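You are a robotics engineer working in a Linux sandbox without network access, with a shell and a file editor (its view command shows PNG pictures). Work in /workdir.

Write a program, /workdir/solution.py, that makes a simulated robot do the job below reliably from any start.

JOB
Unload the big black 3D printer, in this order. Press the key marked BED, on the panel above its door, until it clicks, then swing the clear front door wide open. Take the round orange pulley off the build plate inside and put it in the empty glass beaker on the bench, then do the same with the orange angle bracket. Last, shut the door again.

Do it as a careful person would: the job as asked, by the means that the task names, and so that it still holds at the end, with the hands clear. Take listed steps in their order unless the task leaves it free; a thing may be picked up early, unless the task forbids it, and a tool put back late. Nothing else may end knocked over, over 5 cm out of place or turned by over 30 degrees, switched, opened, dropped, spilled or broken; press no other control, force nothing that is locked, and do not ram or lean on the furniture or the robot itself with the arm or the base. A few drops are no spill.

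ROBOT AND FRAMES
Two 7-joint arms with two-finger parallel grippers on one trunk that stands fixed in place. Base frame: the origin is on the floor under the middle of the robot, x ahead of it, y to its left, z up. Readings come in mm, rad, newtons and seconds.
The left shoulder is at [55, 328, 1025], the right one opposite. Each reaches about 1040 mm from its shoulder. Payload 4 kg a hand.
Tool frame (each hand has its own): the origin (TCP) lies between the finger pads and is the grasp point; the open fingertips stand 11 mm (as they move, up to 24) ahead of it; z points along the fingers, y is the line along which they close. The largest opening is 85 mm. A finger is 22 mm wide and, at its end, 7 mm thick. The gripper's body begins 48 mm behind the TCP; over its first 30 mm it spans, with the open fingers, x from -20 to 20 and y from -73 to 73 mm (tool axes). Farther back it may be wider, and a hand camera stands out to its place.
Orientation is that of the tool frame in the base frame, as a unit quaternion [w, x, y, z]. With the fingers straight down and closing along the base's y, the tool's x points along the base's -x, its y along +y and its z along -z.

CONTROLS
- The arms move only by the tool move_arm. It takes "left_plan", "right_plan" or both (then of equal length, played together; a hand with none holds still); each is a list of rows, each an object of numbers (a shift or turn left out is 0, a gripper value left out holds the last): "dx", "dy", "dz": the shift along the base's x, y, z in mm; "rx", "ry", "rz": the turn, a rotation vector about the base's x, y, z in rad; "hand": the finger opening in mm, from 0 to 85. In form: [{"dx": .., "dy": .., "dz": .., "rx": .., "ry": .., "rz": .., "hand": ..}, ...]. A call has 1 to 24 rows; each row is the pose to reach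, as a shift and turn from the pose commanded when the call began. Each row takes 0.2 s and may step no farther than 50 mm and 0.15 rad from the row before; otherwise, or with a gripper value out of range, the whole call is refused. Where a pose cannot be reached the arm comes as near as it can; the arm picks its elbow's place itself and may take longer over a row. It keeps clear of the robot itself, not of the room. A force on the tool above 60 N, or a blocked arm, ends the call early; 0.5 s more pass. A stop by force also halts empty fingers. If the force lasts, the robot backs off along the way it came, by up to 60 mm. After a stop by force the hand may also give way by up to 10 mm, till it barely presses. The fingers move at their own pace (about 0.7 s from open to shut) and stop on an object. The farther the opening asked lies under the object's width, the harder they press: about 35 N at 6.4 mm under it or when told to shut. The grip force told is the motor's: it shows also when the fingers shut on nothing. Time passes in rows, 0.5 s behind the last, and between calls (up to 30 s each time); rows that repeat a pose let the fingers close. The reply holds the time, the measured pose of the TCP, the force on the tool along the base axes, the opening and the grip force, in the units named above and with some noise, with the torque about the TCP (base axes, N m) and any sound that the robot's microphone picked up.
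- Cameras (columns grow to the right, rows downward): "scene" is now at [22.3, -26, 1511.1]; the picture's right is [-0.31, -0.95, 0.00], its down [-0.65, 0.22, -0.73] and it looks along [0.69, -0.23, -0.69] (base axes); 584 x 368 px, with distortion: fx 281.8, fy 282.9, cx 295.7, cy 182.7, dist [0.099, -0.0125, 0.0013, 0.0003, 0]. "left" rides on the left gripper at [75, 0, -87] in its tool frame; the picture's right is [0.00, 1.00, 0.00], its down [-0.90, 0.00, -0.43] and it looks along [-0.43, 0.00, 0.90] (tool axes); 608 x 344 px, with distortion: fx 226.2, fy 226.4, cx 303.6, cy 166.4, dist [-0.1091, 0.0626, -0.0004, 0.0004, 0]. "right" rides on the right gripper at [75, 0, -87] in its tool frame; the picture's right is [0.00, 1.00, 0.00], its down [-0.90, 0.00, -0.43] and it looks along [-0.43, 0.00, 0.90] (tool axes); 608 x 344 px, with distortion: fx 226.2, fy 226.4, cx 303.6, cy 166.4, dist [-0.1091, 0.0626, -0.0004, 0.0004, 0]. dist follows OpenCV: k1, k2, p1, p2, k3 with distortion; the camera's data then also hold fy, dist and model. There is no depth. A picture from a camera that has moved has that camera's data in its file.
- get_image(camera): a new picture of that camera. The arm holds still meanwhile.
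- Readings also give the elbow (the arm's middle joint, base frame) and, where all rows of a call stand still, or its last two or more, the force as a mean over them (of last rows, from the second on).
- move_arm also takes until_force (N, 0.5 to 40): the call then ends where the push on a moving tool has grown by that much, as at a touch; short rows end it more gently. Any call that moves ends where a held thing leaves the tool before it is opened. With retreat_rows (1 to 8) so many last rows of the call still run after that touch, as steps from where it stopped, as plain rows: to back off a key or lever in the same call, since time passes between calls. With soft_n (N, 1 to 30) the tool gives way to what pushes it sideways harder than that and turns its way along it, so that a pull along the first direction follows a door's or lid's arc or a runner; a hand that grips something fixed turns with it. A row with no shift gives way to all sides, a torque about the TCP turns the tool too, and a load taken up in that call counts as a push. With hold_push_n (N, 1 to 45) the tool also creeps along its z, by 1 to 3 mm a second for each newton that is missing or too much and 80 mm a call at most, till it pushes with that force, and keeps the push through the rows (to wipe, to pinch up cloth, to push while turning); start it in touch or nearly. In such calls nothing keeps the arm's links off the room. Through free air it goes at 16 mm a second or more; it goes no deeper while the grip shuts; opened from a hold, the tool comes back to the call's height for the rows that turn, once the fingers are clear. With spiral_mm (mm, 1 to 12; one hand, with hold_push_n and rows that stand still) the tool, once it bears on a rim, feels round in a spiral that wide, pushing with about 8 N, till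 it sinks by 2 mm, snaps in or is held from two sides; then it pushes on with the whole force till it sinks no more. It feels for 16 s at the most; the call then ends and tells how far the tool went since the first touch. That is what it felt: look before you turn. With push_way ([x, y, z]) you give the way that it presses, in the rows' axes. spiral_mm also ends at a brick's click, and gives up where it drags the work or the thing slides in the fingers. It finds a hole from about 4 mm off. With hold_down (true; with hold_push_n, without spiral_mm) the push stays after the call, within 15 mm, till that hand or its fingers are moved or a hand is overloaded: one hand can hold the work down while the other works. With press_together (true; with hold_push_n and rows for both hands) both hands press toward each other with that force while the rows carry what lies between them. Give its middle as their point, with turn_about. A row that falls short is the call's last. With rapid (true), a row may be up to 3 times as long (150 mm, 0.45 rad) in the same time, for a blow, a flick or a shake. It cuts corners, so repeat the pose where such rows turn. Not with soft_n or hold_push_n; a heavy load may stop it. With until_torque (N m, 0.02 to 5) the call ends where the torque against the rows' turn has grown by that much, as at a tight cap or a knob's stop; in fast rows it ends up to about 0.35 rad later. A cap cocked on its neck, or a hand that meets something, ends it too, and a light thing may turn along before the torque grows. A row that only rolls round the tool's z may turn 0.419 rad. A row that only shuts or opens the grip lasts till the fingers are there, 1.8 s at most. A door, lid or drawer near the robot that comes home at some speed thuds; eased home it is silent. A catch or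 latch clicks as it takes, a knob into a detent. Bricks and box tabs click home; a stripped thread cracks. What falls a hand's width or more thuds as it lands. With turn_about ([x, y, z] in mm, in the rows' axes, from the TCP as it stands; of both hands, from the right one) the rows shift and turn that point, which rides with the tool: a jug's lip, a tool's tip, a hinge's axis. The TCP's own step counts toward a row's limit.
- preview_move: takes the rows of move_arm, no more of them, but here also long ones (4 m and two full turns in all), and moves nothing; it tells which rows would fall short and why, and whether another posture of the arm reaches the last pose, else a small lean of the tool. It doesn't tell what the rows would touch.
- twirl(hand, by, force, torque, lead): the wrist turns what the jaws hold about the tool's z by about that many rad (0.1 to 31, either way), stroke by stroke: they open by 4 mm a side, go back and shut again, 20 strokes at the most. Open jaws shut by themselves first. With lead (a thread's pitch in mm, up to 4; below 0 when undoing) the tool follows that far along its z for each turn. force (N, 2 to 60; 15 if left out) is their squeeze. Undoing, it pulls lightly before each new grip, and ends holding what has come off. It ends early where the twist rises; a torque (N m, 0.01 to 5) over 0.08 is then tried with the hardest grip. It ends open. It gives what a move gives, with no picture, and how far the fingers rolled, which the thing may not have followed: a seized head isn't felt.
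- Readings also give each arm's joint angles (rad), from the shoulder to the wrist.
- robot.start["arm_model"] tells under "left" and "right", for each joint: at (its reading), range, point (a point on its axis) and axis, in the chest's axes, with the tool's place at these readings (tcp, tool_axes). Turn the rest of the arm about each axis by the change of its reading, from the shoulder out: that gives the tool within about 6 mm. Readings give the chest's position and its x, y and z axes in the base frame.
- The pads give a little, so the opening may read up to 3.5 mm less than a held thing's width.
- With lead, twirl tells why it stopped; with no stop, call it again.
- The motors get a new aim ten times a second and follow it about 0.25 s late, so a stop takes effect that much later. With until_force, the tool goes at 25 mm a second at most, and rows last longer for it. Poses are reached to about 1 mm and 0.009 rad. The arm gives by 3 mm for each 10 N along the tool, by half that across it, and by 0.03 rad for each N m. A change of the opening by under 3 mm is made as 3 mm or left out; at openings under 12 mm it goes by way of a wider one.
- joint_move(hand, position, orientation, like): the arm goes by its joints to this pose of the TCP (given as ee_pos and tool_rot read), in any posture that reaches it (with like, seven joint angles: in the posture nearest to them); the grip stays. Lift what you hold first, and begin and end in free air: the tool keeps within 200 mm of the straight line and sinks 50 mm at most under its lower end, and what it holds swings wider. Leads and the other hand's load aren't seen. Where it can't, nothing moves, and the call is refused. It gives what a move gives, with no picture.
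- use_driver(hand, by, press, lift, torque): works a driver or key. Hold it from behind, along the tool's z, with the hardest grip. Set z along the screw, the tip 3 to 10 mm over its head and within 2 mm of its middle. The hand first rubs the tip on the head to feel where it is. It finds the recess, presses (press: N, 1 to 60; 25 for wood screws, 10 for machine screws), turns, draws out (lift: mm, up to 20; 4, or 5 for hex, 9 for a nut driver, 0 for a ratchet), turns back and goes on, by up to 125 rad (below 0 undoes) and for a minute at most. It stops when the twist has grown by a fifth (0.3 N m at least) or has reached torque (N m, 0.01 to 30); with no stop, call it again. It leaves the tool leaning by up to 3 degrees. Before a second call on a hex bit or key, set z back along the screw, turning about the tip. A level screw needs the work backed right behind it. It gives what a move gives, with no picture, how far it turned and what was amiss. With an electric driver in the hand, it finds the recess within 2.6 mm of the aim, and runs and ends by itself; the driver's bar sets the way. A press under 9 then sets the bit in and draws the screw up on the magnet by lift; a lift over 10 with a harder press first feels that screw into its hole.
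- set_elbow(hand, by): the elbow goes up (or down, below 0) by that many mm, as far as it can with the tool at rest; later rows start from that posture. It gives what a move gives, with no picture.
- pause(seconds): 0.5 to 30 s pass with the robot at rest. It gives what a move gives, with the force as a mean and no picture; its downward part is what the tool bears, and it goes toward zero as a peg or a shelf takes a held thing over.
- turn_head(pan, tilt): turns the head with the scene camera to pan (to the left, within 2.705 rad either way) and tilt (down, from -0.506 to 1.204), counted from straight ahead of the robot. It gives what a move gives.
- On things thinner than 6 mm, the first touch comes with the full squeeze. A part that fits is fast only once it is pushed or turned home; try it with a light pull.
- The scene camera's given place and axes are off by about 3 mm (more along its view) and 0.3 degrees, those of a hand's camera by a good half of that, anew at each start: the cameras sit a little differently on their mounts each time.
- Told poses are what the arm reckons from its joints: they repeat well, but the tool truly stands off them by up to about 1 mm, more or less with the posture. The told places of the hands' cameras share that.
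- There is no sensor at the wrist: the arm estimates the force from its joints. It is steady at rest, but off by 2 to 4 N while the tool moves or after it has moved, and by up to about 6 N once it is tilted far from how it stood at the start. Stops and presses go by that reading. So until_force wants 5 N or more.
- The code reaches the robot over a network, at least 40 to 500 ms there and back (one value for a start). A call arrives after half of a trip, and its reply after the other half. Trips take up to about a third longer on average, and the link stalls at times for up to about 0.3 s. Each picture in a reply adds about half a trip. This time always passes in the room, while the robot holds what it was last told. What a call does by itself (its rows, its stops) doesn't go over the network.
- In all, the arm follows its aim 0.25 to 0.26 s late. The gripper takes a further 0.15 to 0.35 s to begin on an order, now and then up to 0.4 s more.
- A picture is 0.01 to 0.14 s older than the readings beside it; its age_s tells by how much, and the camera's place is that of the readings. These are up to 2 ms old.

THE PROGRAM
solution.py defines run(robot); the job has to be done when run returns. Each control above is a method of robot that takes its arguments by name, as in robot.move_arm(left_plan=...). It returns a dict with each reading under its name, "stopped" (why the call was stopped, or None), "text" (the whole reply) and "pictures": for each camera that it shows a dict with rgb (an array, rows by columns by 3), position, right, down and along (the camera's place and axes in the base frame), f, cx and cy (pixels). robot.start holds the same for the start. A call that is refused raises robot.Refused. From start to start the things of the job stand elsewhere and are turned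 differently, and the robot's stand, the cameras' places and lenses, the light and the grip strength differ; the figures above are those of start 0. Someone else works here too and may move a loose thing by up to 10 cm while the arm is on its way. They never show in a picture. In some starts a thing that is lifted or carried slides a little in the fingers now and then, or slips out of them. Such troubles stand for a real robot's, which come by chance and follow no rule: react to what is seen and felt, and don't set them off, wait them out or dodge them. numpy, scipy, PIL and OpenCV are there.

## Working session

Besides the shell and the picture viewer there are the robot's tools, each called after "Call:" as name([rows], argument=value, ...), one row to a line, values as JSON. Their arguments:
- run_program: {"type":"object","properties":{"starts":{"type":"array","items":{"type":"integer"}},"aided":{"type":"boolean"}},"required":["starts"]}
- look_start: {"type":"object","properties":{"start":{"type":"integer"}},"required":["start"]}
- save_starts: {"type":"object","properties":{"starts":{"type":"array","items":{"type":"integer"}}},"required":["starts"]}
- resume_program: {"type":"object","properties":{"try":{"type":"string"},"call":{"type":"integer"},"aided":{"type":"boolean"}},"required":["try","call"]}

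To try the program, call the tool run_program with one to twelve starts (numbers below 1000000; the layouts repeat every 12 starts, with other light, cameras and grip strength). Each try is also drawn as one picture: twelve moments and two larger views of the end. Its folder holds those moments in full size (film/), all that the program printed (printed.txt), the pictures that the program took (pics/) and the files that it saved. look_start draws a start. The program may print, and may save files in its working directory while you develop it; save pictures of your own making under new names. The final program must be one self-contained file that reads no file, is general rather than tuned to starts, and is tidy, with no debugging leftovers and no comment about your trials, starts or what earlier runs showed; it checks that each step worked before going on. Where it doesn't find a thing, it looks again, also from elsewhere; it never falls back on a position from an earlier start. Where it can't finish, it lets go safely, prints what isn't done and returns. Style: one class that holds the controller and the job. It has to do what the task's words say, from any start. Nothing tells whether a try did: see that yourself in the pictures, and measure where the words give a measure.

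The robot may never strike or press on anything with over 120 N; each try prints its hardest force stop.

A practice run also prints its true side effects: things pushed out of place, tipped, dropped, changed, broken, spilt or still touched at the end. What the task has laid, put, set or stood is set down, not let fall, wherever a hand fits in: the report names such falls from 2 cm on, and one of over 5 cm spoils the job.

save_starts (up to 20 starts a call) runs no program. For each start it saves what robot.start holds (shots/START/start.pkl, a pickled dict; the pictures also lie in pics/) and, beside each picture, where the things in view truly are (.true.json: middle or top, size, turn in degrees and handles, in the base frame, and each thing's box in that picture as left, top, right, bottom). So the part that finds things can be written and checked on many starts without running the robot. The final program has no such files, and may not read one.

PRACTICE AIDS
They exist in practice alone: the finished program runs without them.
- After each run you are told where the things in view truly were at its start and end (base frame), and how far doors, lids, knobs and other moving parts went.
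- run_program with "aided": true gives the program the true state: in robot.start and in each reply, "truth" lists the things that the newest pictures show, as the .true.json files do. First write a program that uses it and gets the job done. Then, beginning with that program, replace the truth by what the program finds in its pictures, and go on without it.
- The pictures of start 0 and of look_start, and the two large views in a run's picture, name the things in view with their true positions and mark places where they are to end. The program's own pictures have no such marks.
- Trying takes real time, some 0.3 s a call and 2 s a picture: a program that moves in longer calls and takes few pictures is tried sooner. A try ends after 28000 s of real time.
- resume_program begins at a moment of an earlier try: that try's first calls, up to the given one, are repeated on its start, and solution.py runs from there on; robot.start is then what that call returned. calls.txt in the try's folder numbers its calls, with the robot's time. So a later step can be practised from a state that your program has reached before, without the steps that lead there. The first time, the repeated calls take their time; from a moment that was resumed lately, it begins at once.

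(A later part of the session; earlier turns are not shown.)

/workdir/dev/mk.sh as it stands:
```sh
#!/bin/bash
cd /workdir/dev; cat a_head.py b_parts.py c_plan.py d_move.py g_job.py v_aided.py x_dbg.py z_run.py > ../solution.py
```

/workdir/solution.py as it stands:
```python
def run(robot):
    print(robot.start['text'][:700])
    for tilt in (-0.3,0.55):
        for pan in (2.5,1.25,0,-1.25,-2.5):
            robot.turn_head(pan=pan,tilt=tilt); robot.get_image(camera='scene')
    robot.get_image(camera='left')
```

```bash
cd /workdir; cat dev/g_job.py dev/v_aided.py dev/x_dbg.py dev/z_run.py
```

```text
    def begin(self, hand, paths, costs=None, seeds=2500, origin=None, **situation):
        """Goes to the beginning of the best of these tool paths that works. Gives its index, or None."""
        tried = []
        for _, index, first, _ in self.rank_strokes(hand, paths, costs, seeds, origin, **situation):
            if len(tried) == 6:
                break
            if any(np.abs(first - other).max() < 0.35 for other in tried):
                continue
            tried.append(first)
            if self.transit(hand, first) and self.works(hand, paths[index], **situation):
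                return index
            self.log('   BEGIN failed',hand,index,np.abs(self.joints(hand)-first).max()) #DBG
        self.log('   NO STROKE',hand,len(tried)) #DBG
        return None

    def works(self, hand, path, **situation):
        """Whether the arm can follow this tool path from the posture that it is in."""
        return self.follow(hand, np.array([path]), self.joints(hand), **situation)[0][0] > -0.25

    def hands_for(self, paths, costs=None, **situation):
        """The hands that can follow one of these tool paths, the better one first."""
        best = {hand: self.rank_strokes(hand, paths, costs, partner_parked=True, **situation) for hand in HANDS}
        return sorted((hand for hand in HANDS if best[hand]), key=lambda h: best[h][0][0] + 0.3 * self.parked[h])

    def parking_paths(self, hand):
        side = 1 if hand == "left" else -1
        spots = [(60 + 330 * np.cos(a), side * 330 * (1 + np.sin(a)), z) for a in (1.5, 1.9, 2.3) for z in (1150, 1280)]
        return [[self.to_room @ aim(spot, yaw, 75)] for spot in spots for yaw in (-90, 0, 90, 180)]

    def choose_parking(self):
        for hand in HANDS:
            for _, _, posture, _ in self.rank_strokes(hand, self.parking_paths(hand))[:1]:
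                self.parking[hand] = posture

    def park(self, hand):
        """Takes an arm out of the way, to its own side of the robot."""
        if not self.parked[hand] and self.begin(hand, self.parking_paths(hand)) is None:
            raise RuntimeError(f"the {hand} arm finds no way back")
        self.parked[hand], self.parking[hand] = True, self.joints(hand)

    def take_turn(self, hand):
        self.park(OTHER[hand])
        self.parked[hand] = False

    def look_at(self, hand, target, distance, attitudes, origin=None):
        """Two views of a point, from one of these attitudes of the tool; with no hand given, by the handier one."""
        sight = shift(*-(CAMERA_ON_TOOL + distance * CLEAR_SIGHT))
        paths = [[aim(target, *attitude) @ sight @ shift(y=y) for y in (-20, 20)] for attitude in attitudes]
        costs = [abs(attitude[2]) / 400 for attitude in attitudes]
        for hand in [hand] if hand else self.hands_for(paths, costs):
            self.take_turn(hand)
            index = self.begin(hand, paths, costs, origin=origin)
            if index is not None:
                first = self.snap(hand)
                self.move(hand, paths[index][1:])
                return [first, self.snap(hand)]
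        return []

    # ---------------------------------------------------------------- the key

    def press_key(self):
        def path(pitch, roll):
            sin, cos = np.sin(np.radians(pitch)), np.cos(np.radians(pitch))
            lead, rise = tip_reach(0) * cos + 11 * sin, (tip_reach(0) * sin - 11 * cos) * (pitch > 0)
            touch = aim((KEY_X - lead, KEY_Y[2] - 2, KEY_Z + rise), 0, pitch, roll)
            return [shift(x=-d) @ touch for d in (100, 50, 10, -3)]

        attitudes = list(itertools.product((0, 12, 24), (0, 180)))
        paths, costs = [path(*attitude) for attitude in attitudes], [roll / 600 for _, roll in attitudes]
        for hand in self.hands_for(paths, costs, gap=0, touching=True):
            self.take_turn(hand)
            self.grip(hand, 0)
            index = self.begin(hand, paths, costs, touching=True)
            if index is None:
                continue
            far, _, near, pressed = paths[index]
            for push in (10, 16):
                self.refine_printer(hand)
                self.move(hand, [far])
                self.refine_printer(hand)
                self.move(hand, [near], speed=20)
                self.move(hand, [shift(x=6) @ pressed], speed=2, until_force=push)
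                clicked = "click" in self.heard
                self.show(hand,'key %s %s'%(attitudes[index],self.heard)) #DBG
                self.move(hand, [far], speed=20)
                if clicked or "click" in self.heard:
                    return
            raise RuntimeError("the BED key does not click")
        raise RuntimeError("no arm reaches the BED key")

    # ---------------------------------------------------------------- the door

    @staticmethod
    def door_holds(by_edge):
        """Ways to hold the door, as (kind, tool pose on the shut door)."""
        holds = []
        for pitch, roll in list(itertools.product((0, 15, 30, 40), (0, 180))) + [(50, 180), (60, 180)]:
            lead = tip_reach(8) * np.cos(np.radians(pitch)) + 11 * np.sin(np.radians(pitch))
            holds.append(("handle", aim((-1 - lead, HANDLE[1], HANDLE[2] + pitch / 3), 0, pitch, roll)))
        if by_edge:
            places = [(360, 35), (360, 55)] + list(itertools.product((345, 290, 230), (55, 72, 90, 110)))
            holds += [("edge", aim((DOOR_MID_X, -radius, DOOR_TOP - 2), 90, pitch, roll))
                      for (radius, pitch), roll in itertools.product(places, (0, 180))]
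        return holds

    def door_strokes(self, begin, end):
        """Holds, their tool paths (come, swing, leave) and the situation along these."""
        holds = self.door_holds(min(begin, end) > 20)
        swing = np.linspace(begin, end, int(abs(end - begin) / 6) + 2).tolist()
        angles, backs = [begin] * 2 + swing + [end] * 2, [55, 28] + [0] * len(swing) + [28, 55]
        paths = [[door_frame(angle) @ hold @ shift(z=-back) for angle, back in zip(angles, backs)] for _, hold in holds]
        return holds, paths, {"doors": angles, "gap": 36, "touching": True}

    def plan_swing(self, goal, failed):
        """The cheapest series of (hand, angle) that brings the door to this angle, or None."""
        stops = [angle for angle in (25, 40, 55, 70) if (angle - self.door) * (goal - angle) > 0]
        best = {self.door: (0.0, [])}
        for end in sorted(stops, key=lambda angle: abs(angle - self.door)) + [goal]:
            for begin in [angle for angle in best if abs(end - angle) >= 20 or end == goal]:
                _, paths, situation = self.door_strokes(begin, end)
                for hand in HANDS:
                    ranked = self.rank_strokes(hand, paths, seeds=1200, partner_parked=True, **situation)
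                    if len(ranked) > 2 and (hand, begin, end) not in failed:
                        cost = best[begin][0] + 0.3 + ranked[2][0] ** 2
                        if end not in best or cost < best[end][0]:
                            best[end] = (cost, best[begin][1] + [(hand, end)])
        return best[goal][1] if goal in best else None

    def move_door(self, goal):
        failed = []
        while self.door != goal:
            swings = self.plan_swing(goal, failed)
            self.log(swings) #DBG
            if swings is None or len(failed) > 5:
                raise RuntimeError("no arm can swing the door on")
            for hand, end in swings:
                stroke = (hand, self.door, end)
                if not self.swing_door(hand, end):
                    failed.append(stroke)
                    break

    def swing_door(self, hand, end):
        self.take_turn(hand)
        self.grip(hand, 36)
        holds, paths, situation = self.door_strokes(self.door, end)
        index = self.begin(hand, paths, seeds=4000, **situation)
        if index is None:
            return False
        kind, hold = holds[index]
        self.log('  door',hand,kind,index,self.door,end) #DBG
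        self.snap(hand) #DBG
        self.move(hand, [door_frame(self.door) @ hold @ shift(z=-8)], speed=15)
        if self.door == 0:
            self.move(hand, [shift(x=9) @ hold], speed=2, until_force=6)
            self.show(hand,'touch') #DBG
            hold = shift(x=self.tool(hand)[0, 3] - 3 - hold[0, 3]) @ hold
        self.move(hand, [door_frame(self.door) @ hold], speed=3)
        if not 2 < self.grip(hand, 0) < 13:
            raise RuntimeError("the fingers miss the door")
        self.show(hand,'pinched') #DBG
        if kind == "edge":
            self.grip(hand, 14)
        for stop in np.linspace(self.door, end, int(abs(end - self.door) / 25) + 2)[1:]:
            angles = np.linspace(self.door, stop, int(abs(stop - self.door) / 2.5) + 2)[1:]
            stopped = self.move(hand, [door_frame(angle) @ hold for angle in angles])
            if self.heard or np.linalg.norm(self.force(hand))>7: self.show(hand,'%.0f %s'%(stop,self.heard)) #DBG
            if stopped:
                raise RuntimeError(f"the door does not swing: {stopped}")
            self.door = float(stop)
        if not 2 < self.grip(hand, 0) < 13:
            raise RuntimeError("the door has left the fingers")
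        self.grip(hand, 36)
        self.move(hand, [door_frame(end) @ hold @ shift(z=-55)], speed=15)
        return True

    # ---------------------------------------------------------------- the parts

    @staticmethod
    def grasps(name, part, pitch):
        """Ways to take a part that lies on the plate: (tool pose, width gripped)."""
        heading = np.degrees(np.arctan2(part[1, 0], part[0, 0]))
        sin, cos = np.sin(np.radians(pitch)), np.cos(np.radians(pitch))
        if name == "pulley":
            tips = [(shift(*part[:3, 3]) @ turn("z", yaw) @ aim((11 * sin, 0, 4 + 11 * cos), 0, pitch), 44)
                    for yaw in range(-45, 46, 15)]
        else:
            flip = 0 if abs(heading) < 90 else 180
            tips = [(part @ shift(y=22.5) @ turn("z", flip) @ aim((-3.5 - 11 * sin, 0, 31 - 11 * cos), 0, pitch), 5)]
        return [(tip @ shift(z=-tip_reach(width)), width) for tip, width in tips]

    def pick_paths(self, name, part, pitch):
        ways = self.grasps(name, part, pitch)
        steps = ((70, 24), (35, 18), (0, 0), (0, 16), (35, 20), (70, 22))
        return ways, [[shift(*(unit(grasp[:3, 2] * (1, 1, 0)) * -back + (0, 0, up))) @ grasp for back, up in steps]
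                      for grasp, _ in ways]

    def release_poses(self, points, gap, attitudes):
        """For each attitude, the tool pose that has the held points as deep in the beaker as the hand allows,
        that depth, and the part's play to the glass."""
        links, _ = finger_balls(gap)
        pads = [(x, s * (gap / 2 + 3.7), tip_reach(gap) - back, 4)
                for s in (-1, 1) for x in (-8, 0, 8) for back in range(3, 40, 7)]
        balls = np.array(HAND_BALLS + links + pads, float)
        result = []
        for pitch, roll in attitudes:
            T = aim((0, 0, 0), 0, pitch, roll)
            held, centres = apply(T, points), apply(T, balls[:, :3])
            middle, radius = cv2.minEnclosingCircle(held[:, :2].astype(np.float32))
            off_wall = np.abs(np.linalg.norm(centres[:, :2] - middle, axis=1) - (BEAKER_INNER + BEAKER_OUTER) / 2)
            reach = balls[:, 3] + 6
            over_rim = np.where(off_wall < reach, np.sqrt(np.maximum(reach ** 2 - off_wall ** 2, 0)) - centres[:, 2], -99)
            height = max(over_rim.max(), -held[:, 2].min() - 46)
            result.append((shift(-middle[0], -middle[1], height) @ T, -height - held[:, 2].min(), BEAKER_INNER - radius))
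        return result

    def place_paths(self, name, in_hand, width):
        """Ways to lower the held part into the beaker: attitudes, tool paths and costs."""
        points = apply(in_hand, np.vstack(SHAPES[name]))
        leans = list(itertools.product(range(20, 91, 10), range(-180, 180, 15)))
        attitudes, paths, costs = [], [], []
        for lean, (T, depth, play) in zip(leans, self.release_poses(points, width + 8, leans)):
            if play > 2.5 and depth > -3:
                level = abs((T @ in_hand)[2, 2]) if name == "pulley" else 0
                for yaw in range(-180, 180, 10):
                    low = shift(*self.beaker, BEAKER_RIM_Z) @ turn("z", yaw) @ T
                    attitudes.append((yaw, *lean, round(depth), round(play,1)))
                    paths.append([shift(z=depth + 22) @ low, low])
                    costs.append(-depth / 50 - min(play, 8) / 4 - 2 * level)
        return attitudes, paths, costs

    def choose_carrier(self, name, part):
        """The hand and the pitch that serve best both to take the part and to put it in the beaker."""
        totals = {}
        for hand, pitch in itertools.product(HANDS, (25, 33, 40)):
            ways, paths = self.pick_paths(name, part, pitch)
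            grasp, width = ways[0]
            picks = self.rank_strokes(hand, paths, seeds=800, gap=width + 24, touching=True, partner_parked=True)
            if picks:
                info, paths, costs = self.place_paths(name, np.linalg.inv(grasp) @ part, width)
                places = self.rank_strokes(hand, paths, costs, gap=width + 8, touching=True, partner_parked=True)
                if places:
                    totals[hand, pitch] = (picks[0][0] + places[0][0], hand, pitch, places[0][2])
                    self.log('  carrier',name,hand,pitch,round(picks[0][0],2),round(places[0][0],2),len(places),info[places[0][1]]) #DBG
        if not totals:
            raise RuntimeError(f"no arm reaches both the {name} and the beaker")
        return min(totals.values())[1:]

    def unload(self, name):
        self.look_at(None, (170, -188, PLATE_Z), 330, list(itertools.product((-25, 0, 25), (15, 25, 35), (0,))))
        part = self.find_part(name)
        hand, pitch, over_beaker = self.choose_carrier(name, part)
        self.take_turn(hand)
        for _ in range(4):
            ways, paths = self.pick_paths(name, part, pitch)
            self.grip(hand, ways[0][1] + 24)
            index = self.begin(hand, paths, touching=True)
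            grasp, width = ways[index]
            for k in (0,1,2):
                self.move(hand, paths[index][k:k+1], speed=10); self.inhand(name,hand)
                seen = self.find_part(name)
                if np.linalg.norm(seen[:3, 3] - part[:3, 3]) > 5: break
            if np.linalg.norm(seen[:3, 3] - part[:3, 3]) > 5:
                self.log('  MOVED',k,seen[:3,3],seen[:3,0]) #DBG
                part = seen
                self.move(hand, paths[index][k::-1], speed=10)
                continue
            self.grip(hand, 0)
            self.show(hand,'gripped') #DBG
            stopped = self.move(hand, paths[index][3:], speed=10)
            self.show(hand,'lifted') #DBG
            self.inhand(name,hand) #DBG
            if self.gap(hand) > 2:
                break
            self.log('  LOST'); self.tell(hand); part=self.find_part(name)
        in_hand = np.linalg.inv(grasp) @ part
        points = apply(in_hand, np.vstack(SHAPES[name]))
        middle = (points.min(0) + points.max(0)) / 2
        self.load[hand] = (*middle, np.linalg.norm(points - middle, axis=1).max())
        for _ in range(3):
            self.look_at(hand, (*self.beaker, BEAKER_RIM_Z), 220, BEAKER_SIGHTS, over_beaker)
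            self.find_beaker(); self.inhand(name,hand)
            info, paths, costs = self.place_paths(name, in_hand, width)
            index = self.begin(hand, paths, costs, gap=width + 8, touching=True)
            before = self.beaker
            self.log('   place',info[index]); self.inhand(name,hand) #DBG
            self.find_beaker()
            if np.linalg.norm(before - self.beaker) < 3:
                break
            self.log('  BEAKER MOVED',self.beaker) #DBG
        self.move(hand, paths[index][1:], speed=4, until_force=6)
        self.show(hand,'lowered'); self.inhand(name,hand) #DBG
        self.grip(hand, width + 8)
        self.load[hand] = None
        self.move(hand, paths[index][:1], speed=10)
        self.tell(hand) #DBG

    def work(self):
        self.find_printer()
        self.choose_parking()
        self.press_key()
        self.look_at(None, (130, 170, BEAKER_RIM_Z), 260, BEAKER_SIGHTS)
        self.find_beaker()
        self.move_door(DOOR_OPEN)
        for name in SHAPES:
            self.unload(name)
        self.move_door(0.0)
        for hand in HANDS:
            self.park(hand)

    def find_printer(self):
        d=[t for t in self.state['truth'] if t['name']=='printer door'][0]
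        k=[t for t in self.state['truth'] if t['name']=='printer bed key'][0]
        self.set_printer(d['pivot'][0],d['pivot'][1],np.degrees(np.arctan2(k['axis'][1],k['axis'][0])))
        self.known={t['name']:t for t in self.state['truth']}
    def snap(self,cam):
        import sys,pickle
        r=self.call('get_image',camera=cam); o={t['name']:t for t in r.get('truth',[])}; self.known.update(o)
        p=dict(r['pictures'][cam]); p['rgb']=cv2.imencode('.png',p['rgb'])[1]; f=sys._getframe(1); tag=[]
        while f.f_code.co_name!='run': tag.append(f.f_code.co_name); f=f.f_back
        with open('snaps.pkl','ab') as w: pickle.dump(dict(p=p,cam=cam,tag=tag,known=dict(self.known),seen=list(o),state={k:v for k,v in self.state.items() if k not in('pictures','text','truth')},to_base=self.to_base,door=self.door,load=dict(self.load)),w)
        return o
    def refine_printer(self,hand): self.snap(hand)
    def find_beaker(self):
        self.beaker=apply(self.to_room,self.known['lab beaker']['centre'])[:2]
    def find_part(self,name):
        t=self.known['printed '+name]
        return self.to_room@shift(*t['centre'])@turn('z',t['yaw']+90)@shift(z=-t['size'][2]/2)
    def log(self,*a):
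        print(f"[{self.state['time']}]",*a,file=LOG,flush=True)
    def show(self,hand,tag=''):
        T=self.tool(hand); s=self.state
        self.log(f"{tag} {hand} P{T[:3,3].round(1)} F{self.force(hand).round(1)} gap {self.gap(hand)} gf {s[hand+'_grip_force']} stop {str(s['stopped'])[:70]}")
    def tell(self,cam='scene'):
        o=self.snap(cam)
        self.log('   truth',{n[-8:]:(apply(self.to_room,t['centre']).round(0).tolist(),t.get('now',t.get('tilt'))) for n,t in o.items() if n in('printer door','printed pulley','printed bracket','lab beaker','build plate')})
        return o
    def inhand(self,name,hand):
        t=self.snap(hand).get('printed '+name)
        self.log('   in hand',t and apply(np.linalg.inv(self.tool(hand))@self.to_room,t['centre']),t and t['tilt'],self.gap(hand),t and apply(self.to_room,t['centre']))
LAY={0:((531,-207),0),1:((731,143),0),2:((681,93),0),3:((631,143),0),4:((631,143),0),5:((681,93),0),6:((522,158),45),7:((581,93),0),8:((631,143),0),9:((486,264),45),10:((486,194),45),11:((416,264),45)}
np.set_printoptions(precision=2,suppress=True,linewidth=170)
LOG=open('log.txt','w')


def run(robot):
    PrinterUnloader(robot).work()
```

```bash
cd /workdir/dev && ./mk.sh && cd .. && python -c "import ast;ast.parse(open('solution.py').read())" && wc -l solution.py; cat dev/vis0.py; cat dev/mock.py | head -50; ls runs
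```

```text
818 solution.py
exec(open('/workdir/dev/lib0.py').read())
import json
class Cam:
    def __init__(s,p,lay=None):
        s.rgb=p['rgb']; s.c=np.array(p['position'],float); s.R=np.array([p['right'],p['down'],p['along']],float)
        if lay is not None:
            o=np.array([*lay[0],0.]); RP=Rz(np.radians(lay[1])); s.c=RP.T@(s.c-o); s.R=s.R@RP
        s.K=np.array([[p['f'],0,p['cx']],[0,p.get('fy',p['f']),p['cy']],[0,0,1]]); s.d=np.array(p.get('dist',np.zeros(5)),float)
    def proj(s,P):
        c=(np.asarray(P,float)-s.c)@s.R.T; z=np.where(c[...,2]>1,c[...,2],np.nan); x=c[...,0]/z; y=c[...,1]/z; r2=x*x+y*y
        k1,k2,p1,p2,k3=s.d; g=1+k1*r2+k2*r2**2+k3*r2**3
        u=(x*g+2*p1*x*y+p2*(r2+2*x*x))*s.K[0,0]+s.K[0,2]; v=(y*g+p1*(r2+2*y*y)+2*p2*x*y)*s.K[1,1]+s.K[1,2]
        return np.where((r2<4)[...,None],np.stack([u,v],-1),-1e4)
    def ray(s,uv):
        n=cv2.undistortPointsIter(np.asarray(uv,float).reshape(-1,1,2),s.K,s.d,None,None,(3,40,1e-9))[:,0]
        return np.c_[n,np.ones(len(n))]@s.R
    def hit(s,uv,ax,val):
        r=s.ray(uv); return s.c+r*((val-s.c[ax])/r[:,ax])[:,None]
    def sample(s,P):
        uv=np.nan_to_num(s.proj(P),nan=-1e4).astype('float32'); return cv2.remap(s.rgb,uv[...,0],uv[...,1],cv2.INTER_CUBIC)
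def load(run,name,lay):
    f=f'/workdir/{run}/pics/{name}'; p=json.load(open(f+'.json')); p['rgb']=cv2.imread(f+'.png')[:,:,::-1].copy(); return Cam(p,lay)
def ortho(cam,ax,val,ua,u0,u1,va,v0,v1,sc,grid=50,g=.6):
    U=np.linspace(u0,u1,int(abs(u1-u0)*sc)+1); V=np.linspace(v0,v1,int(abs(v1-v0)*sc)+1); P=np.zeros((len(V),len(U),3)); P[...,ax]=val; P[...,ua]=U[None]; P[...,va]=V[:,None]
    im=(255*(cam.sample(P)/255.)**g).astype('uint8')
    for u in range(int(np.ceil(min(u0,u1)/grid))*grid,int(max(u0,u1))+1,grid):
        i=int(round(abs(u-u0)*sc)); im[::5,i]=(255,255,0); cv2.putText(im,str(u),(i+1,10),0,.35,(255,255,0))
    for v in range(int(np.ceil(min(v0,v1)/grid))*grid,int(max(v0,v1))+1,grid):
        i=int(round(abs(v-v0)*sc)); im[i,::5]=(255,255,0); cv2.putText(im,str(v),(1,i-1),0,.35,(255,255,0))
    return im
def save(f,im): cv2.imwrite('/workdir/pics/'+f,im[:,:,::-1])
def tri(obs):
    A=np.zeros((3,3));b=np.zeros(3)
    for c,uv in obs:
        r=unit(c.ray([uv])[0]); M=np.eye(3)-np.outer(r,r); A+=M; b+=M@c.c
    return np.linalg.solve(A,b)
import pickle,time,types,sys
exec(''.join(open(f).read() for f in('a_head.py','b_parts.py','c_plan.py','d_move.py','g_job.py','x_dbg.py')))
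B={0:(102,150),1:(114,141),2:(98,139),3:(121,157),4:(110,150),5:(105,145),6:(106,141),7:(93,140),8:(110,150),9:(122,151),10:(112,144),11:(117,139)}
class Mock(PrinterUnloader):
    def __init__(s,lay,seed=0,quiet=False):
        super().__init__(types.SimpleNamespace(start=pickle.load(open(f'../shots/{lay}/start.pkl','rb')),Refused=KeyError)); s.lay=lay; s.rng=np.random.default_rng(seed); s.n=0; s.quiet=quiet; s.state['stopped']=None
        s.true={'pulley':shift(139,-143,914),'bracket':shift(139,-233,914)}; s.b=np.array(B[lay],float); s.held=None
    def log(s,*a):
        if not s.quiet: print(*a)
    def show(s,*a): pass
    def tell(s,*a): pass
    def inhand(s,*a): pass
    def setq(s,h,q):
        s.state[h+'_joint angles']=q; T=s.to_base@s.chain(h,q)[2][0]; s.state[h+'_ee_pos']=T[:3,3]; s.state[h+'_tool_rot']=np.roll(Rotation.from_matrix(T[:3,:3]).as_quat(),1)
    def hop(s,h,q):
        s.heard=''; s.n+=1; s.setq(h,q); s.aimed[h]=s.to_base@s.tool(h)
    def move(s,h,poses,gap=None,**o):
        s.heard='click' if o.get('until_force') else ''
        if o.get('until_force') and s.door==0: return 'touch'
        for g in poses:
            a=s.tool(h)
            for T in line(a,g,int(np.linalg.norm(a[:3,3]-g[:3,3])/15)+1):
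                q,ok=s.solve(h,T,s.joints(h),10); s.setq(h,q[0])
                if not ok[0]: print('  !! unreachable')
        s.aimed[h]=s.to_base@s.tool(h)
        if gap is not None: s.state[h+'_finger_gap']=max(gap,8)
    def find_printer(s): s.set_printer(*LAY[s.lay][0],LAY[s.lay][1])
    def snap(s,h): pass
    def refine_printer(s,h): pass
    def find_beaker(s,c=0): s.beaker=s.b
    def find_part(s,n,c=0): return s.true[n]
if __name__=='__main__':
    for lay in map(int,sys.argv[1:]):
        t=time.time(); u=Mock(lay); print('== layout',lay)
        try: u.work()
        except RuntimeError as e: print('TROUBLE',e)
        print(u.n,'hops',round(time.time()-t),'s')
002_start7
003_start2
004_start1
005_start3
006_start3
007_start3
008_start3
009_start3
010_start12
010_start13
010_start14
010_start18
010_start19
010_start21
010_start22
011_start14
012_start14
013_start14
014_start14
```

Call:
run_program(starts=[24,25,26,27,30,31,33,34,35], aided=true)

```text
start 24: the program ran to its end; ended at 342 s after 204 calls; force stops 0; side effects: none; picture: runs/015_start24/film.png
truly, at the start (base frame, mm): printer bed key middle [529.0, -367.0, 1213.0], slid to -0.0 (shut 0.0, open 2.0); printer door middle [535.0, -395.0, 1013.0], turned to 0.0 degrees (shut 0.0, open 115.0); printed pulley middle [670.0, -350.0, 924.0], turned -90.0 degrees; lab beaker middle [633.0, -57.0, 857.0], turned 9.0 degrees; printed bracket middle [670.0, -440.0, 931.0], turned -90.0 degrees; printer heat key middle [529.0, -344.0, 1213.0], slid to -0.0 (shut 0.0, open 2.0); printer model key middle [529.0, -321.0, 1213.0], slid to -0.0 (shut 0.0, open 2.0); lamp pouch middle [556.0, 448.0, 823.0], turned -48.0 degrees; fan pouch middle [620.0, 329.0, 836.0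], turned -60.0 degrees; dial pouch middle [620.0, 310.0, 822.0], turned -52.0 degrees; beeper pouch middle [616.0, 403.0, 822.0], turned -30.0 degrees; build plate middle [719.0, -394.0, 918.0], turned -90.0 degrees; light sensor pouch middle [599.0, 530.0, 822.0], turned -119.0 degrees; push switch pouch middle [662.0, 448.0, 824.0], turned -34.0 degrees; display hand middle [663.0, 82.0, 983.0], turned -90.0 degrees
truly, at the end (base frame, mm): printer bed key middle [529.0, -367.0, 1213.0], slid to -0.0 (shut 0.0, open 2.0); printer door middle [535.0, -395.0, 1013.0], turned to -0.0 degrees (shut 0.0, open 115.0); lab beaker middle [634.0, -57.0, 857.0], turned 10.0 degrees; printed bracket middle [636.0, -55.0, 851.0], turned -179.0 degrees
truly, parts that move: printer bed key slides from 0 (shut) to 2 (open) mm: -0 at the start, -0 to 1.6 on the way, -0 at the end; printer door turns from 0 (shut) to 115 (open) degrees: 0 at the start, 0 to 110.2 on the way, -0 at the end; printer heat key slides from 0 (shut) to 2 (open) mm: -0 at the start, -0 to -0 on the way, -0 at the end; printer model key slides from 0 (shut) to 2 (open) mm: -0 at the start, -0 to -0 on the way, -0 at the end; printer lid turns from 0 (shut) to 100 (open) degrees: -0 at the start, -0 to -0 on the way, -0 at the end; printer start key slides from 0 (shut) to 2 (open) mm: -0 at the start, -0 to -0 on the way, -0 at the end; printer stop key slides from 0 (shut) to 2 (open) mm: -0 at the start, -0 to -0 on the way, -0 at the end; printer gantry slides from -80 (shut) to 120 (open) mm: 120 at the start, 120 to 120 on the way, 120 at the end

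start 25: the program ran to its end; ended at 304 s after 176 calls; force stops 0; side effects: none; picture: runs/015_start25/film.png
truly, at the start (base frame, mm): printer bed key middle [729.0, -17.0, 1213.0], slid to -0.0 (shut 0.0, open 2.0); printer door middle [735.0, -45.0, 1013.0], turned to 0.0 degrees (shut 0.0, open 115.0); printed pulley middle [870.0, 0.0, 924.0], turned -90.0 degrees; lab beaker middle [845.0, 284.0, 857.0], turned -85.0 degrees; printed bracket middle [870.0, -90.0, 931.0], turned -90.0 degrees; laminated sign middle [747.0, -560.0, 1144.0], turned -90.0 degrees; printer stop key middle [729.0, -79.0, 1213.0], slid to -0.0 (shut 0.0, open 2.0)
truly, at the end (base frame, mm): printer bed key middle [729.0, -17.0, 1213.0], slid to -0.0 (shut 0.0, open 2.0); printer door middle [735.0, -45.0, 1013.0], turned to -0.0 degrees (shut 0.0, open 115.0); lab beaker middle [846.0, 284.0, 857.0], turned -85.0 degrees; printed bracket middle [845.0, 281.0, 851.0], turned 147.0 degrees
truly, parts that move: printer bed key slides from 0 (shut) to 2 (open) mm: -0 at the start, -0 to 1.7 on the way, -0 at the end; printer door turns from 0 (shut) to 115 (open) degrees: 0 at the start, 0 to 110 on the way, -0 at the end; printer stop key slides from 0 (shut) to 2 (open) mm: -0 at the start, -0 to -0 on the way, -0 at the end; printer start key slides from 0 (shut) to 2 (open) mm: -0 at the start, -0 to -0 on the way, -0 at the end; front linkage arm turns from -90 (shut) to 90 (open) degrees: -0 at the start, -0 to -0 on the way, -0 at the end; printer heat key slides from 0 (shut) to 2 (open) mm: -0 at the start, -0 to -0 on the way, -0 at the end; printer model key slides from 0 (shut) to 2 (open) mm: -0 at the start, -0 to -0 on the way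, -0 at the end; printer lid turns from 0 (shut) to 100 (open) degrees: -0 at the start, -0 to -0 on the way, -0 at the end

start 26: the program ran to its end; ended at 426 s after 210 calls; force stops 0; side effects: none; picture: runs/015_start26/film.png
truly, at the start (base frame, mm): printer bed key middle [679.0, -67.0, 1213.0], slid to -0.0 (shut 0.0, open 2.0); printer door middle [685.0, -95.0, 1013.0], turned to 0.0 degrees (shut 0.0, open 115.0); printed pulley middle [820.0, -50.0, 924.0], turned -90.0 degrees; lab beaker middle [779.0, 232.0, 857.0], turned -92.0 degrees; printed bracket middle [820.0, -140.0, 931.0], turned -90.0 degrees; printer stop key middle [679.0, -129.0, 1213.0], slid to -0.0 (shut 0.0, open 2.0); printer start key middle [679.0, -105.0, 1213.0], slid to -0.0 (shut 0.0, open 2.0); laminated sign middle [697.0, -610.0, 1144.0], turned -90.0 degrees; printer heat key middle [679.0, -44.0, 1213.0], slid to -0.0 (shut 0.0, open 2.0); printer model key middle [679.0, -21.0, 1213.0], slid to -0.0 (shut 0.0, open 2.0)
truly, at the end (base frame, mm): printer bed key middle [679.0, -67.0, 1213.0], slid to -0.0 (shut 0.0, open 2.0); printer door middle [685.0, -95.0, 1013.0], turned to 0.0 degrees (shut 0.0, open 115.0); lab beaker middle [779.0, 232.0, 857.0], turned -92.0 degrees
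truly, parts that move: printer bed key slides from 0 (shut) to 2 (open) mm: -0 at the start, -0 to 1.6 on the way, -0 at the end; printer door turns from 0 (shut) to 115 (open) degrees: 0 at the start, 0 to 110.2 on the way, 0 at the end; printer stop key slides from 0 (shut) to 2 (open) mm: -0 at the start, -0 to -0 on the way, -0 at the end; printer start key slides from 0 (shut) to 2 (open) mm: -0 at the start, -0 to -0 on the way, -0 at the end; printer heat key slides from 0 (shut) to 2 (open) mm: -0 at the start, -0 to -0 on the way, -0 at the end; printer model key slides from 0 (shut) to 2 (open) mm: -0 at the start, -0 to -0 on the way, -0 at the end; printer lid turns from 0 (shut) to 100 (open) degrees: -0 at the start, -0 to -0 on the way, -0 at the end; printer gantry slides from -80 (shut) to 120 (open) mm: 120 at the start, 120 to 120 on the way, 120 at the end

start 27: the program ran to its end; ended at 325 s after 194 calls; force stops 0; side effects: none; picture: runs/015_start27/film.png
truly, at the start (base frame, mm): printer bed key middle [629.0, -17.0, 1213.0], slid to -0.0 (shut 0.0, open 2.0); printer door middle [635.0, -45.0, 1013.0], turned to 0.0 degrees (shut 0.0, open 115.0); printed pulley middle [770.0, 0.0, 924.0], turned -90.0 degrees; lab beaker middle [752.0, 300.0, 857.0], turned -171.0 degrees; printed bracket middle [770.0, -90.0, 931.0], turned -90.0 degrees; laminated sign middle [647.0, -560.0, 1144.0], turned -90.0 degrees; printer stop key middle [629.0, -79.0, 1213.0], slid to -0.0 (shut 0.0, open 2.0); printer start key middle [629.0, -55.0, 1213.0], slid to -0.0 (shut 0.0, open 2.0); card linkage middle [673.0, -529.0, 1271.0], turned -90.0 degrees; printer model key middle [629.0, 29.0, 1213.0], slid to -0.0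 (shut 0.0, open 2.0); printer heat key middle [629.0, 6.0, 1213.0], slid to -0.0 (shut 0.0, open 2.0); display hand lead middle [670.0, 340.0, 805.0]
truly, at the end (base frame, mm): printer bed key middle [629.0, -17.0, 1213.0], slid to -0.0 (shut 0.0, open 2.0); printer door middle [635.0, -45.0, 1013.0], turned to -0.0 degrees (shut 0.0, open 115.0); lab beaker middle [752.0, 300.0, 857.0], turned -171.0 degrees
truly, parts that move: printer bed key slides from 0 (shut) to 2 (open) mm: -0 at the start, -0 to 1.6 on the way, -0 at the end; printer door turns from 0 (shut) to 115 (open) degrees: 0 at the start, 0 to 110.1 on the way, -0 at the end; printer stop key slides from 0 (shut) to 2 (open) mm: -0 at the start, -0 to -0 on the way, -0 at the end; printer start key slides from 0 (shut) to 2 (open) mm: -0 at the start, -0 to -0 on the way, -0 at the end; printer model key slides from 0 (shut) to 2 (open) mm: -0 at the start, -0 to -0 on the way, -0 at the end; printer heat key slides from 0 (shut) to 2 (open) mm: -0 at the start, -0 to -0 on the way, -0 at the end; printer lid turns from 0 (shut) to 100 (open) degrees: -0 at the start, -0 to -0 on the way, -0 at the end; printer gantry slides from -80 (shut) to 120 (open) mm: 120 at the start, 120 to 120 on the way, 120 at the end

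start 30: the program ran to its end; ended at 410 s after 227 calls; force stops 0; side effects: none; picture: runs/015_start30/film.png
truly, at the start (base frame, mm): printer bed key middle [633.0, 44.0, 1213.0], slid to -0.0 (shut 0.0, open 2.0); printer door middle [658.0, 28.0, 1013.0], turned to 0.0 degrees (shut 0.0, open 115.0); printed pulley middle [721.0, 156.0, 924.0], turned -45.0 degrees; lab beaker middle [497.0, 333.0, 857.0], turned 34.0 degrees; printed bracket middle [785.0, 92.0, 931.0], turned -45.0 degrees; display hand middle [411.0, 456.0, 983.0], turned -45.0 degrees; display hand lead middle [410.0, 326.0, 805.0]; printer model key middle [601.0, 76.0, 1213.0], slid to -0.0 (shut 0.0, open 2.0); tied lead hank middle [544.0, 453.0, 824.0], turned 15.0 degrees; printer heat key middle [617.0, 60.0, 1213.0], slid to -0.0 (shut 0.0, open 2.0); light string reel middle [332.0, 576.0, 831.0], turned -45.0 degrees; dial pouch middle [219.0, 586.0, 822.0], turned -7.0 degrees; fan pouch middle [206.0, 600.0, 836.0], turned -15.0 degrees; printer start key middle [660.0, 17.0, 1213.0], slid to -0.0 (shut 0.0, open 2.0); tied lead hank middle [553.0, 588.0, 824.0], turned -45.0 degrees
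truly, at the end (base frame, mm): printer bed key middle [633.0, 44.0, 1213.0], slid to -0.0 (shut 0.0, open 2.0); printer door middle [658.0, 28.0, 1013.0], turned to 0.0 degrees (shut 0.0, open 115.0); lab beaker middle [497.0, 333.0, 857.0], turned 34.0 degrees; lamp pouch middle [76.0, 639.0, 823.0], turned -3.0 degrees; beeper pouch middle [151.0, 650.0, 822.0], turned 15.0 degrees; light sensor pouch middle [49.0, 728.0, 822.0], turned -74.0 degrees; push switch pouch middle [152.0, 714.0, 824.0], turned 11.0 degrees; fan pouch middle [206.0, 600.0, 836.0], turned -15.0 degrees; motor pack box middle [170.0, 872.0, 880.0], turned -6.0 degrees; dial pouch middle [219.0, 586.0, 822.0], turned -7.0 degrees; timer pouch middle [268.0, 713.0, 836.0], turned -3.0 degrees; servo pouch middle [261.0, 727.0, 822.0], turned -15.0 degrees; tilt sensor pouch middle [166.0, 831.0, 822.0], turned 3.0 degrees; light string reel middle [332.0, 576.0, 831.0], turned -45.0 degrees; small speaker middle [359.0, 821.0, 843.0], turned -39.0 degrees
truly, parts that move: printer bed key slides from 0 (shut) to 2 (open) mm: -0 at the start, -0 to 1.8 on the way, -0 at the end; printer door turns from 0 (shut) to 115 (open) degrees: 0 at the start, 0 to 110.3 on the way, 0 at the end; printer model key slides from 0 (shut) to 2 (open) mm: -0 at the start, -0 to -0 on the way, -0 at the end; printer heat key slides from 0 (shut) to 2 (open) mm: -0 at the start, -0 to -0 on the way, -0 at the end; printer start key slides from 0 (shut) to 2 (open) mm: -0 at the start, -0 to -0 on the way, -0 at the end; printer stop key slides from 0 (shut) to 2 (open) mm: -0 at the start, -0 to -0 on the way, -0 at the end; printer lid turns from 0 (shut) to 100 (open) degrees: -0 at the start, -0 to -0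 on the way, -0 at the end; printer gantry slides from -80 (shut) to 120 (open) mm: 120 at the start, 120 to 120 on the way, 120 at the end

start 31: the program ran to its end; ended at 437 s after 244 calls; force stops 0; side effects: none; picture: runs/015_start31/film.png
truly, at the start (base frame, mm): printer bed key middle [579.0, -67.0, 1213.0], slid to -0.0 (shut 0.0, open 2.0); printer door middle [585.0, -95.0, 1013.0], turned to 0.0 degrees (shut 0.0, open 115.0); printed pulley middle [720.0, -50.0, 924.0], turned -90.0 degrees; lab beaker middle [674.0, 233.0, 857.0], turned 82.0 degrees; printed bracket middle [720.0, -140.0, 931.0], turned -90.0 degrees; printer stop key middle [579.0, -129.0, 1213.0], slid to -0.0 (shut 0.0, open 2.0); printer start key middle [579.0, -105.0, 1213.0], slid to -0.0 (shut 0.0, open 2.0); laminated sign middle [597.0, -610.0, 1144.0], turned -90.0 degrees; printer heat key middle [579.0, -44.0, 1213.0], slid to -0.0 (shut 0.0, open 2.0); printer model key middle [579.0, -21.0, 1213.0], slid to -0.0 (shut 0.0, open 2.0); display hand middle [713.0, 382.0, 983.0], turned -90.0 degrees; display hand lead middle [620.0, 290.0, 805.0]
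truly, at the end (base frame, mm): printer bed key middle [579.0, -67.0, 1213.0], slid to -0.0 (shut 0.0, open 2.0); printer door middle [585.0, -95.0, 1013.0], turned to 0.0 degrees (shut 0.0, open 115.0); lab beaker middle [674.0, 233.0, 857.0], turned 82.0 degrees; printed bracket middle [673.0, 237.0, 851.0], turned -161.0 degrees
truly, parts that move: printer bed key slides from 0 (shut) to 2 (open) mm: -0 at the start, -0 to 1.8 on the way, -0 at the end; printer door turns from 0 (shut) to 115 (open) degrees: 0 at the start, 0 to 110.2 on the way, 0 at the end; printer stop key slides from 0 (shut) to 2 (open) mm: -0 at the start, -0 to -0 on the way, -0 at the end; printer start key slides from 0 (shut) to 2 (open) mm: -0 at the start, -0 to -0 on the way, -0 at the end; printer heat key slides from 0 (shut) to 2 (open) mm: -0 at the start, -0 to -0 on the way, -0 at the end; printer model key slides from 0 (shut) to 2 (open) mm: -0 at the start, -0 to -0 on the way, -0 at the end; printer lid turns from 0 (shut) to 100 (open) degrees: -0 at the start, -0 to -0 on the way, -0 at the end; printer gantry slides from -80 (shut) to 120 (open) mm: 120 at the start, 120 to 120 on the way, 120 at the end

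start 33: the program ran to its end; ended at 392 s after 225 calls; force stops 0; side effects: none; picture: runs/015_start33/film.png
truly, at the start (base frame, mm): printer bed key middle [598.0, 150.0, 1213.0], slid to -0.0 (shut 0.0, open 2.0); printer door middle [623.0, 134.0, 1013.0], turned to 0.0 degrees (shut 0.0, open 115.0); printed pulley middle [686.0, 262.0, 924.0], turned -45.0 degrees; lab beaker middle [465.0, 457.0, 857.0], turned -39.0 degrees; printed bracket middle [750.0, 198.0, 931.0], turned -45.0 degrees; printer model key middle [566.0, 182.0, 1213.0], slid to -0.0 (shut 0.0, open 2.0); printer heat key middle [582.0, 166.0, 1213.0], slid to -0.0 (shut 0.0, open 2.0); display hand middle [375.0, 562.0, 983.0], turned -45.0 degrees; display hand lead middle [375.0, 432.0, 805.0]; printer start key middle [625.0, 123.0, 1213.0], slid to -0.0 (shut 0.0, open 2.0); printer stop key middle [642.0, 106.0, 1213.0], slid to -0.0 (shut 0.0, open 2.0); tied lead hank middle [509.0, 559.0, 824.0], turned 15.0 degrees; build plate middle [751.0, 265.0, 918.0], turned -45.0 degrees
truly, at the end (base frame, mm): printer bed key middle [598.0, 150.0, 1213.0], slid to -0.0 (shut 0.0, open 2.0); printer door middle [623.0, 134.0, 1013.0], turned to 0.0 degrees (shut 0.0, open 115.0); lab beaker middle [465.0, 457.0, 857.0], turned -39.0 degrees; printed bracket middle [465.0, 457.0, 875.0], turned -74.0 degrees; beeper pouch middle [116.0, 756.0, 822.0], turned 15.0 degrees; light sensor pouch middle [14.0, 834.0, 822.0], turned -74.0 degrees; fan pouch middle [171.0, 706.0, 836.0], turned -15.0 degrees; dial pouch middle [184.0, 693.0, 822.0], turned -7.0 degrees
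truly, parts that move: printer bed key slides from 0 (shut) to 2 (open) mm: -0 at the start, -0 to 1.5 on the way, -0 at the end; printer door turns from 0 (shut) to 115 (open) degrees: 0 at the start, 0 to 110 on the way, 0 at the end; printer model key slides from 0 (shut) to 2 (open) mm: -0 at the start, -0 to -0 on the way, -0 at the end; printer heat key slides from 0 (shut) to 2 (open) mm: -0 at the start, -0 to -0 on the way, -0 at the end; printer start key slides from 0 (shut) to 2 (open) mm: -0 at the start, -0 to -0 on the way, -0 at the end; printer stop key slides from 0 (shut) to 2 (open) mm: -0 at the start, -0 to -0 on the way, -0 at the end; printer lid turns from 0 (shut) to 100 (open) degrees: -0 at the start, -0 to -0 on the way, -0 at the end; printer gantry slides from -80 (shut) to 120 (open) mm: 120 at the start, 120 to 120 on the way, 120 at the end

start 34: the program ran to its end; ended at 398 s after 223 calls; force stops 0; side effects: none; picture: runs/015_start34/film.png
truly, at the start (base frame, mm): printer bed key middle [598.0, 79.0, 1213.0], slid to -0.0 (shut 0.0, open 2.0); printer door middle [623.0, 64.0, 1013.0], turned to 0.0 degrees (shut 0.0, open 115.0); printed pulley middle [686.0, 191.0, 924.0], turned -45.0 degrees; lab beaker middle [463.0, 375.0, 857.0], turned 81.0 degrees; printed bracket middle [750.0, 127.0, 931.0], turned -45.0 degrees; display hand middle [375.0, 492.0, 983.0], turned -45.0 degrees; printer model key middle [566.0, 112.0, 1213.0], slid to -0.0 (shut 0.0, open 2.0); display hand lead middle [375.0, 361.0, 805.0]; printer heat key middle [582.0, 95.0, 1213.0], slid to -0.0 (shut 0.0, open 2.0); tied lead hank middle [509.0, 488.0, 824.0], turned 15.0 degrees; printer start key middle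 [625.0, 52.0, 1213.0], slid to -0.0 (shut 0.0, open 2.0); printer stop key middle [642.0, 35.0, 1213.0], slid to -0.0 (shut 0.0, open 2.0); light string reel middle [297.0, 611.0, 831.0], turned -45.0 degrees; tied lead hank middle [518.0, 624.0, 824.0], turned -45.0 degrees
truly, at the end (base frame, mm): printer bed key middle [598.0, 79.0, 1213.0], slid to -0.0 (shut 0.0, open 2.0); printer door middle [623.0, 64.0, 1013.0], turned to -0.0 degrees (shut 0.0, open 115.0); lab beaker middle [462.0, 376.0, 857.0], turned 81.0 degrees; printed bracket middle [463.0, 379.0, 851.0], turned -99.0 degrees; fan pouch middle [171.0, 636.0, 836.0], turned -15.0 degrees; lamp pouch middle [41.0, 675.0, 823.0], turned -3.0 degrees; beeper pouch middle [116.0, 685.0, 822.0], turned 15.0 degrees; push switch pouch middle [116.0, 750.0, 824.0], turned 11.0 degrees; dial pouch middle [184.0, 622.0, 822.0], turned -7.0 degrees; light sensor pouch middle [14.0, 763.0, 822.0], turned -74.0 degrees; motor pack box middle [134.0, 907.0, 880.0], turned -6.0 degrees; light string reel middle [297.0, 611.0, 831.0], turned -45.0 degrees; tilt sensor pouch middle [130.0, 866.0, 822.0], turned 3.0 degrees; display hand middle [375.0, 492.0, 983.0], turned -45.0 degrees
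truly, parts that move: printer bed key slides from 0 (shut) to 2 (open) mm: -0 at the start, -0 to 2 on the way, -0 at the end; printer door turns from 0 (shut) to 115 (open) degrees: 0 at the start, 0 to 110.5 on the way, -0 at the end; printer model key slides from 0 (shut) to 2 (open) mm: -0 at the start, -0 to -0 on the way, -0 at the end; printer heat key slides from 0 (shut) to 2 (open) mm: -0 at the start, -0 to -0 on the way, -0 at the end; printer start key slides from 0 (shut) to 2 (open) mm: -0 at the start, -0 to -0 on the way, -0 at the end; printer stop key slides from 0 (shut) to 2 (open) mm: -0 at the start, -0 to -0 on the way, -0 at the end; printer lid turns from 0 (shut) to 100 (open) degrees: -0 at the start, -0 to -0 on the way, -0 at the end; bed carriage slides from 0 (shut) to 267 (open) mm: -0 at the start, -0 to -0 on the way, -0 at the end

start 35: the program ran to its end; ended at 408 s after 216 calls; force stops 0; side effects: none; picture: runs/015_start35/film.png
truly, at the start (base frame, mm): printer bed key middle [527.0, 150.0, 1213.0], slid to -0.0 (shut 0.0, open 2.0); printer door middle [552.0, 134.0, 1013.0], turned to 0.0 degrees (shut 0.0, open 115.0); printed pulley middle [615.0, 262.0, 924.0], turned -45.0 degrees; lab beaker middle [400.0, 445.0, 857.0], turned 62.0 degrees; printed bracket middle [679.0, 198.0, 931.0], turned -45.0 degrees; display hand middle [305.0, 562.0, 983.0], turned -45.0 degrees; printer model key middle [495.0, 182.0, 1213.0], slid to -0.0 (shut 0.0, open 2.0); display hand light button middle [351.0, 523.0, 827.0], slid to -0.0 (shut 0.0, open 2.0); small usb plug middle [263.0, 520.0, 832.0], turned -45.0 degrees; printer heat key middle [511.0, 166.0, 1213.0], slid to -0.0 (shut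 0.0, open 2.0); display hand lead middle [304.0, 432.0, 805.0]; tied lead hank middle [438.0, 559.0, 824.0], turned 15.0 degrees; printer start key middle [554.0, 123.0, 1213.0], slid to -0.0 (shut 0.0, open 2.0); light string reel middle [226.0, 682.0, 831.0], turned -45.0 degrees; printer stop key middle [571.0, 106.0, 1213.0], slid to -0.0 (shut 0.0, open 2.0); tied lead hank middle [447.0, 694.0, 824.0], turned -45.0 degrees
truly, at the end (base frame, mm): printer bed key middle [527.0, 150.0, 1213.0], slid to -0.0 (shut 0.0, open 2.0); printer door middle [552.0, 134.0, 1013.0], turned to -0.0 degrees (shut 0.0, open 115.0); lab beaker middle [400.0, 445.0, 857.0], turned 62.0 degrees; fan pouch middle [100.0, 706.0, 836.0], turned -15.0 degrees; dial pouch middle [113.0, 693.0, 822.0], turned -7.0 degrees; display hand middle [305.0, 562.0, 983.0], turned -45.0 degrees; beeper pouch middle [45.0, 756.0, 822.0], turned 15.0 degrees; light string reel middle [226.0, 682.0, 831.0], turned -45.0 degrees; lamp pouch middle [-30.0, 745.0, 823.0], turned -3.0 degrees; timer pouch middle [162.0, 819.0, 836.0], turned -3.0 degrees; push switch pouch middle [46.0, 820.0, 824.0], turned 11.0 degrees; servo pouch middle [155.0, 833.0, 822.0], turned -15.0 degrees; motor pack box middle [63.0, 978.0, 880.0], turned -6.0 degrees; tilt sensor pouch middle [60.0, 937.0, 822.0], turned 3.0 degrees; tied lead hank middle [324.0, 808.0, 829.0], turned -15.0 degrees; small speaker middle [253.0, 927.0, 843.0], turned -39.0 degrees
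truly, parts that move: printer bed key slides from 0 (shut) to 2 (open) mm: -0 at the start, -0 to 1.5 on the way, -0 at the end; printer door turns from 0 (shut) to 115 (open) degrees: 0 at the start, 0 to 110 on the way, -0 at the end; printer model key slides from 0 (shut) to 2 (open) mm: -0 at the start, -0 to -0 on the way, -0 at the end; display hand light button slides from 0 (shut) to 2 (open) mm: -0 at the start, -0 to -0 on the way, -0 at the end; printer heat key slides from 0 (shut) to 2 (open) mm: -0 at the start, -0 to -0 on the way, -0 at the end; printer start key slides from 0 (shut) to 2 (open) mm: -0 at the start, -0 to -0 on the way, -0 at the end; printer stop key slides from 0 (shut) to 2 (open) mm: -0 at the start, -0 to -0 on the way, -0 at the end; printer lid turns from 0 (shut) to 100 (open) degrees: -0 at the start, -0 to -0 on the way, -0 at the end
```

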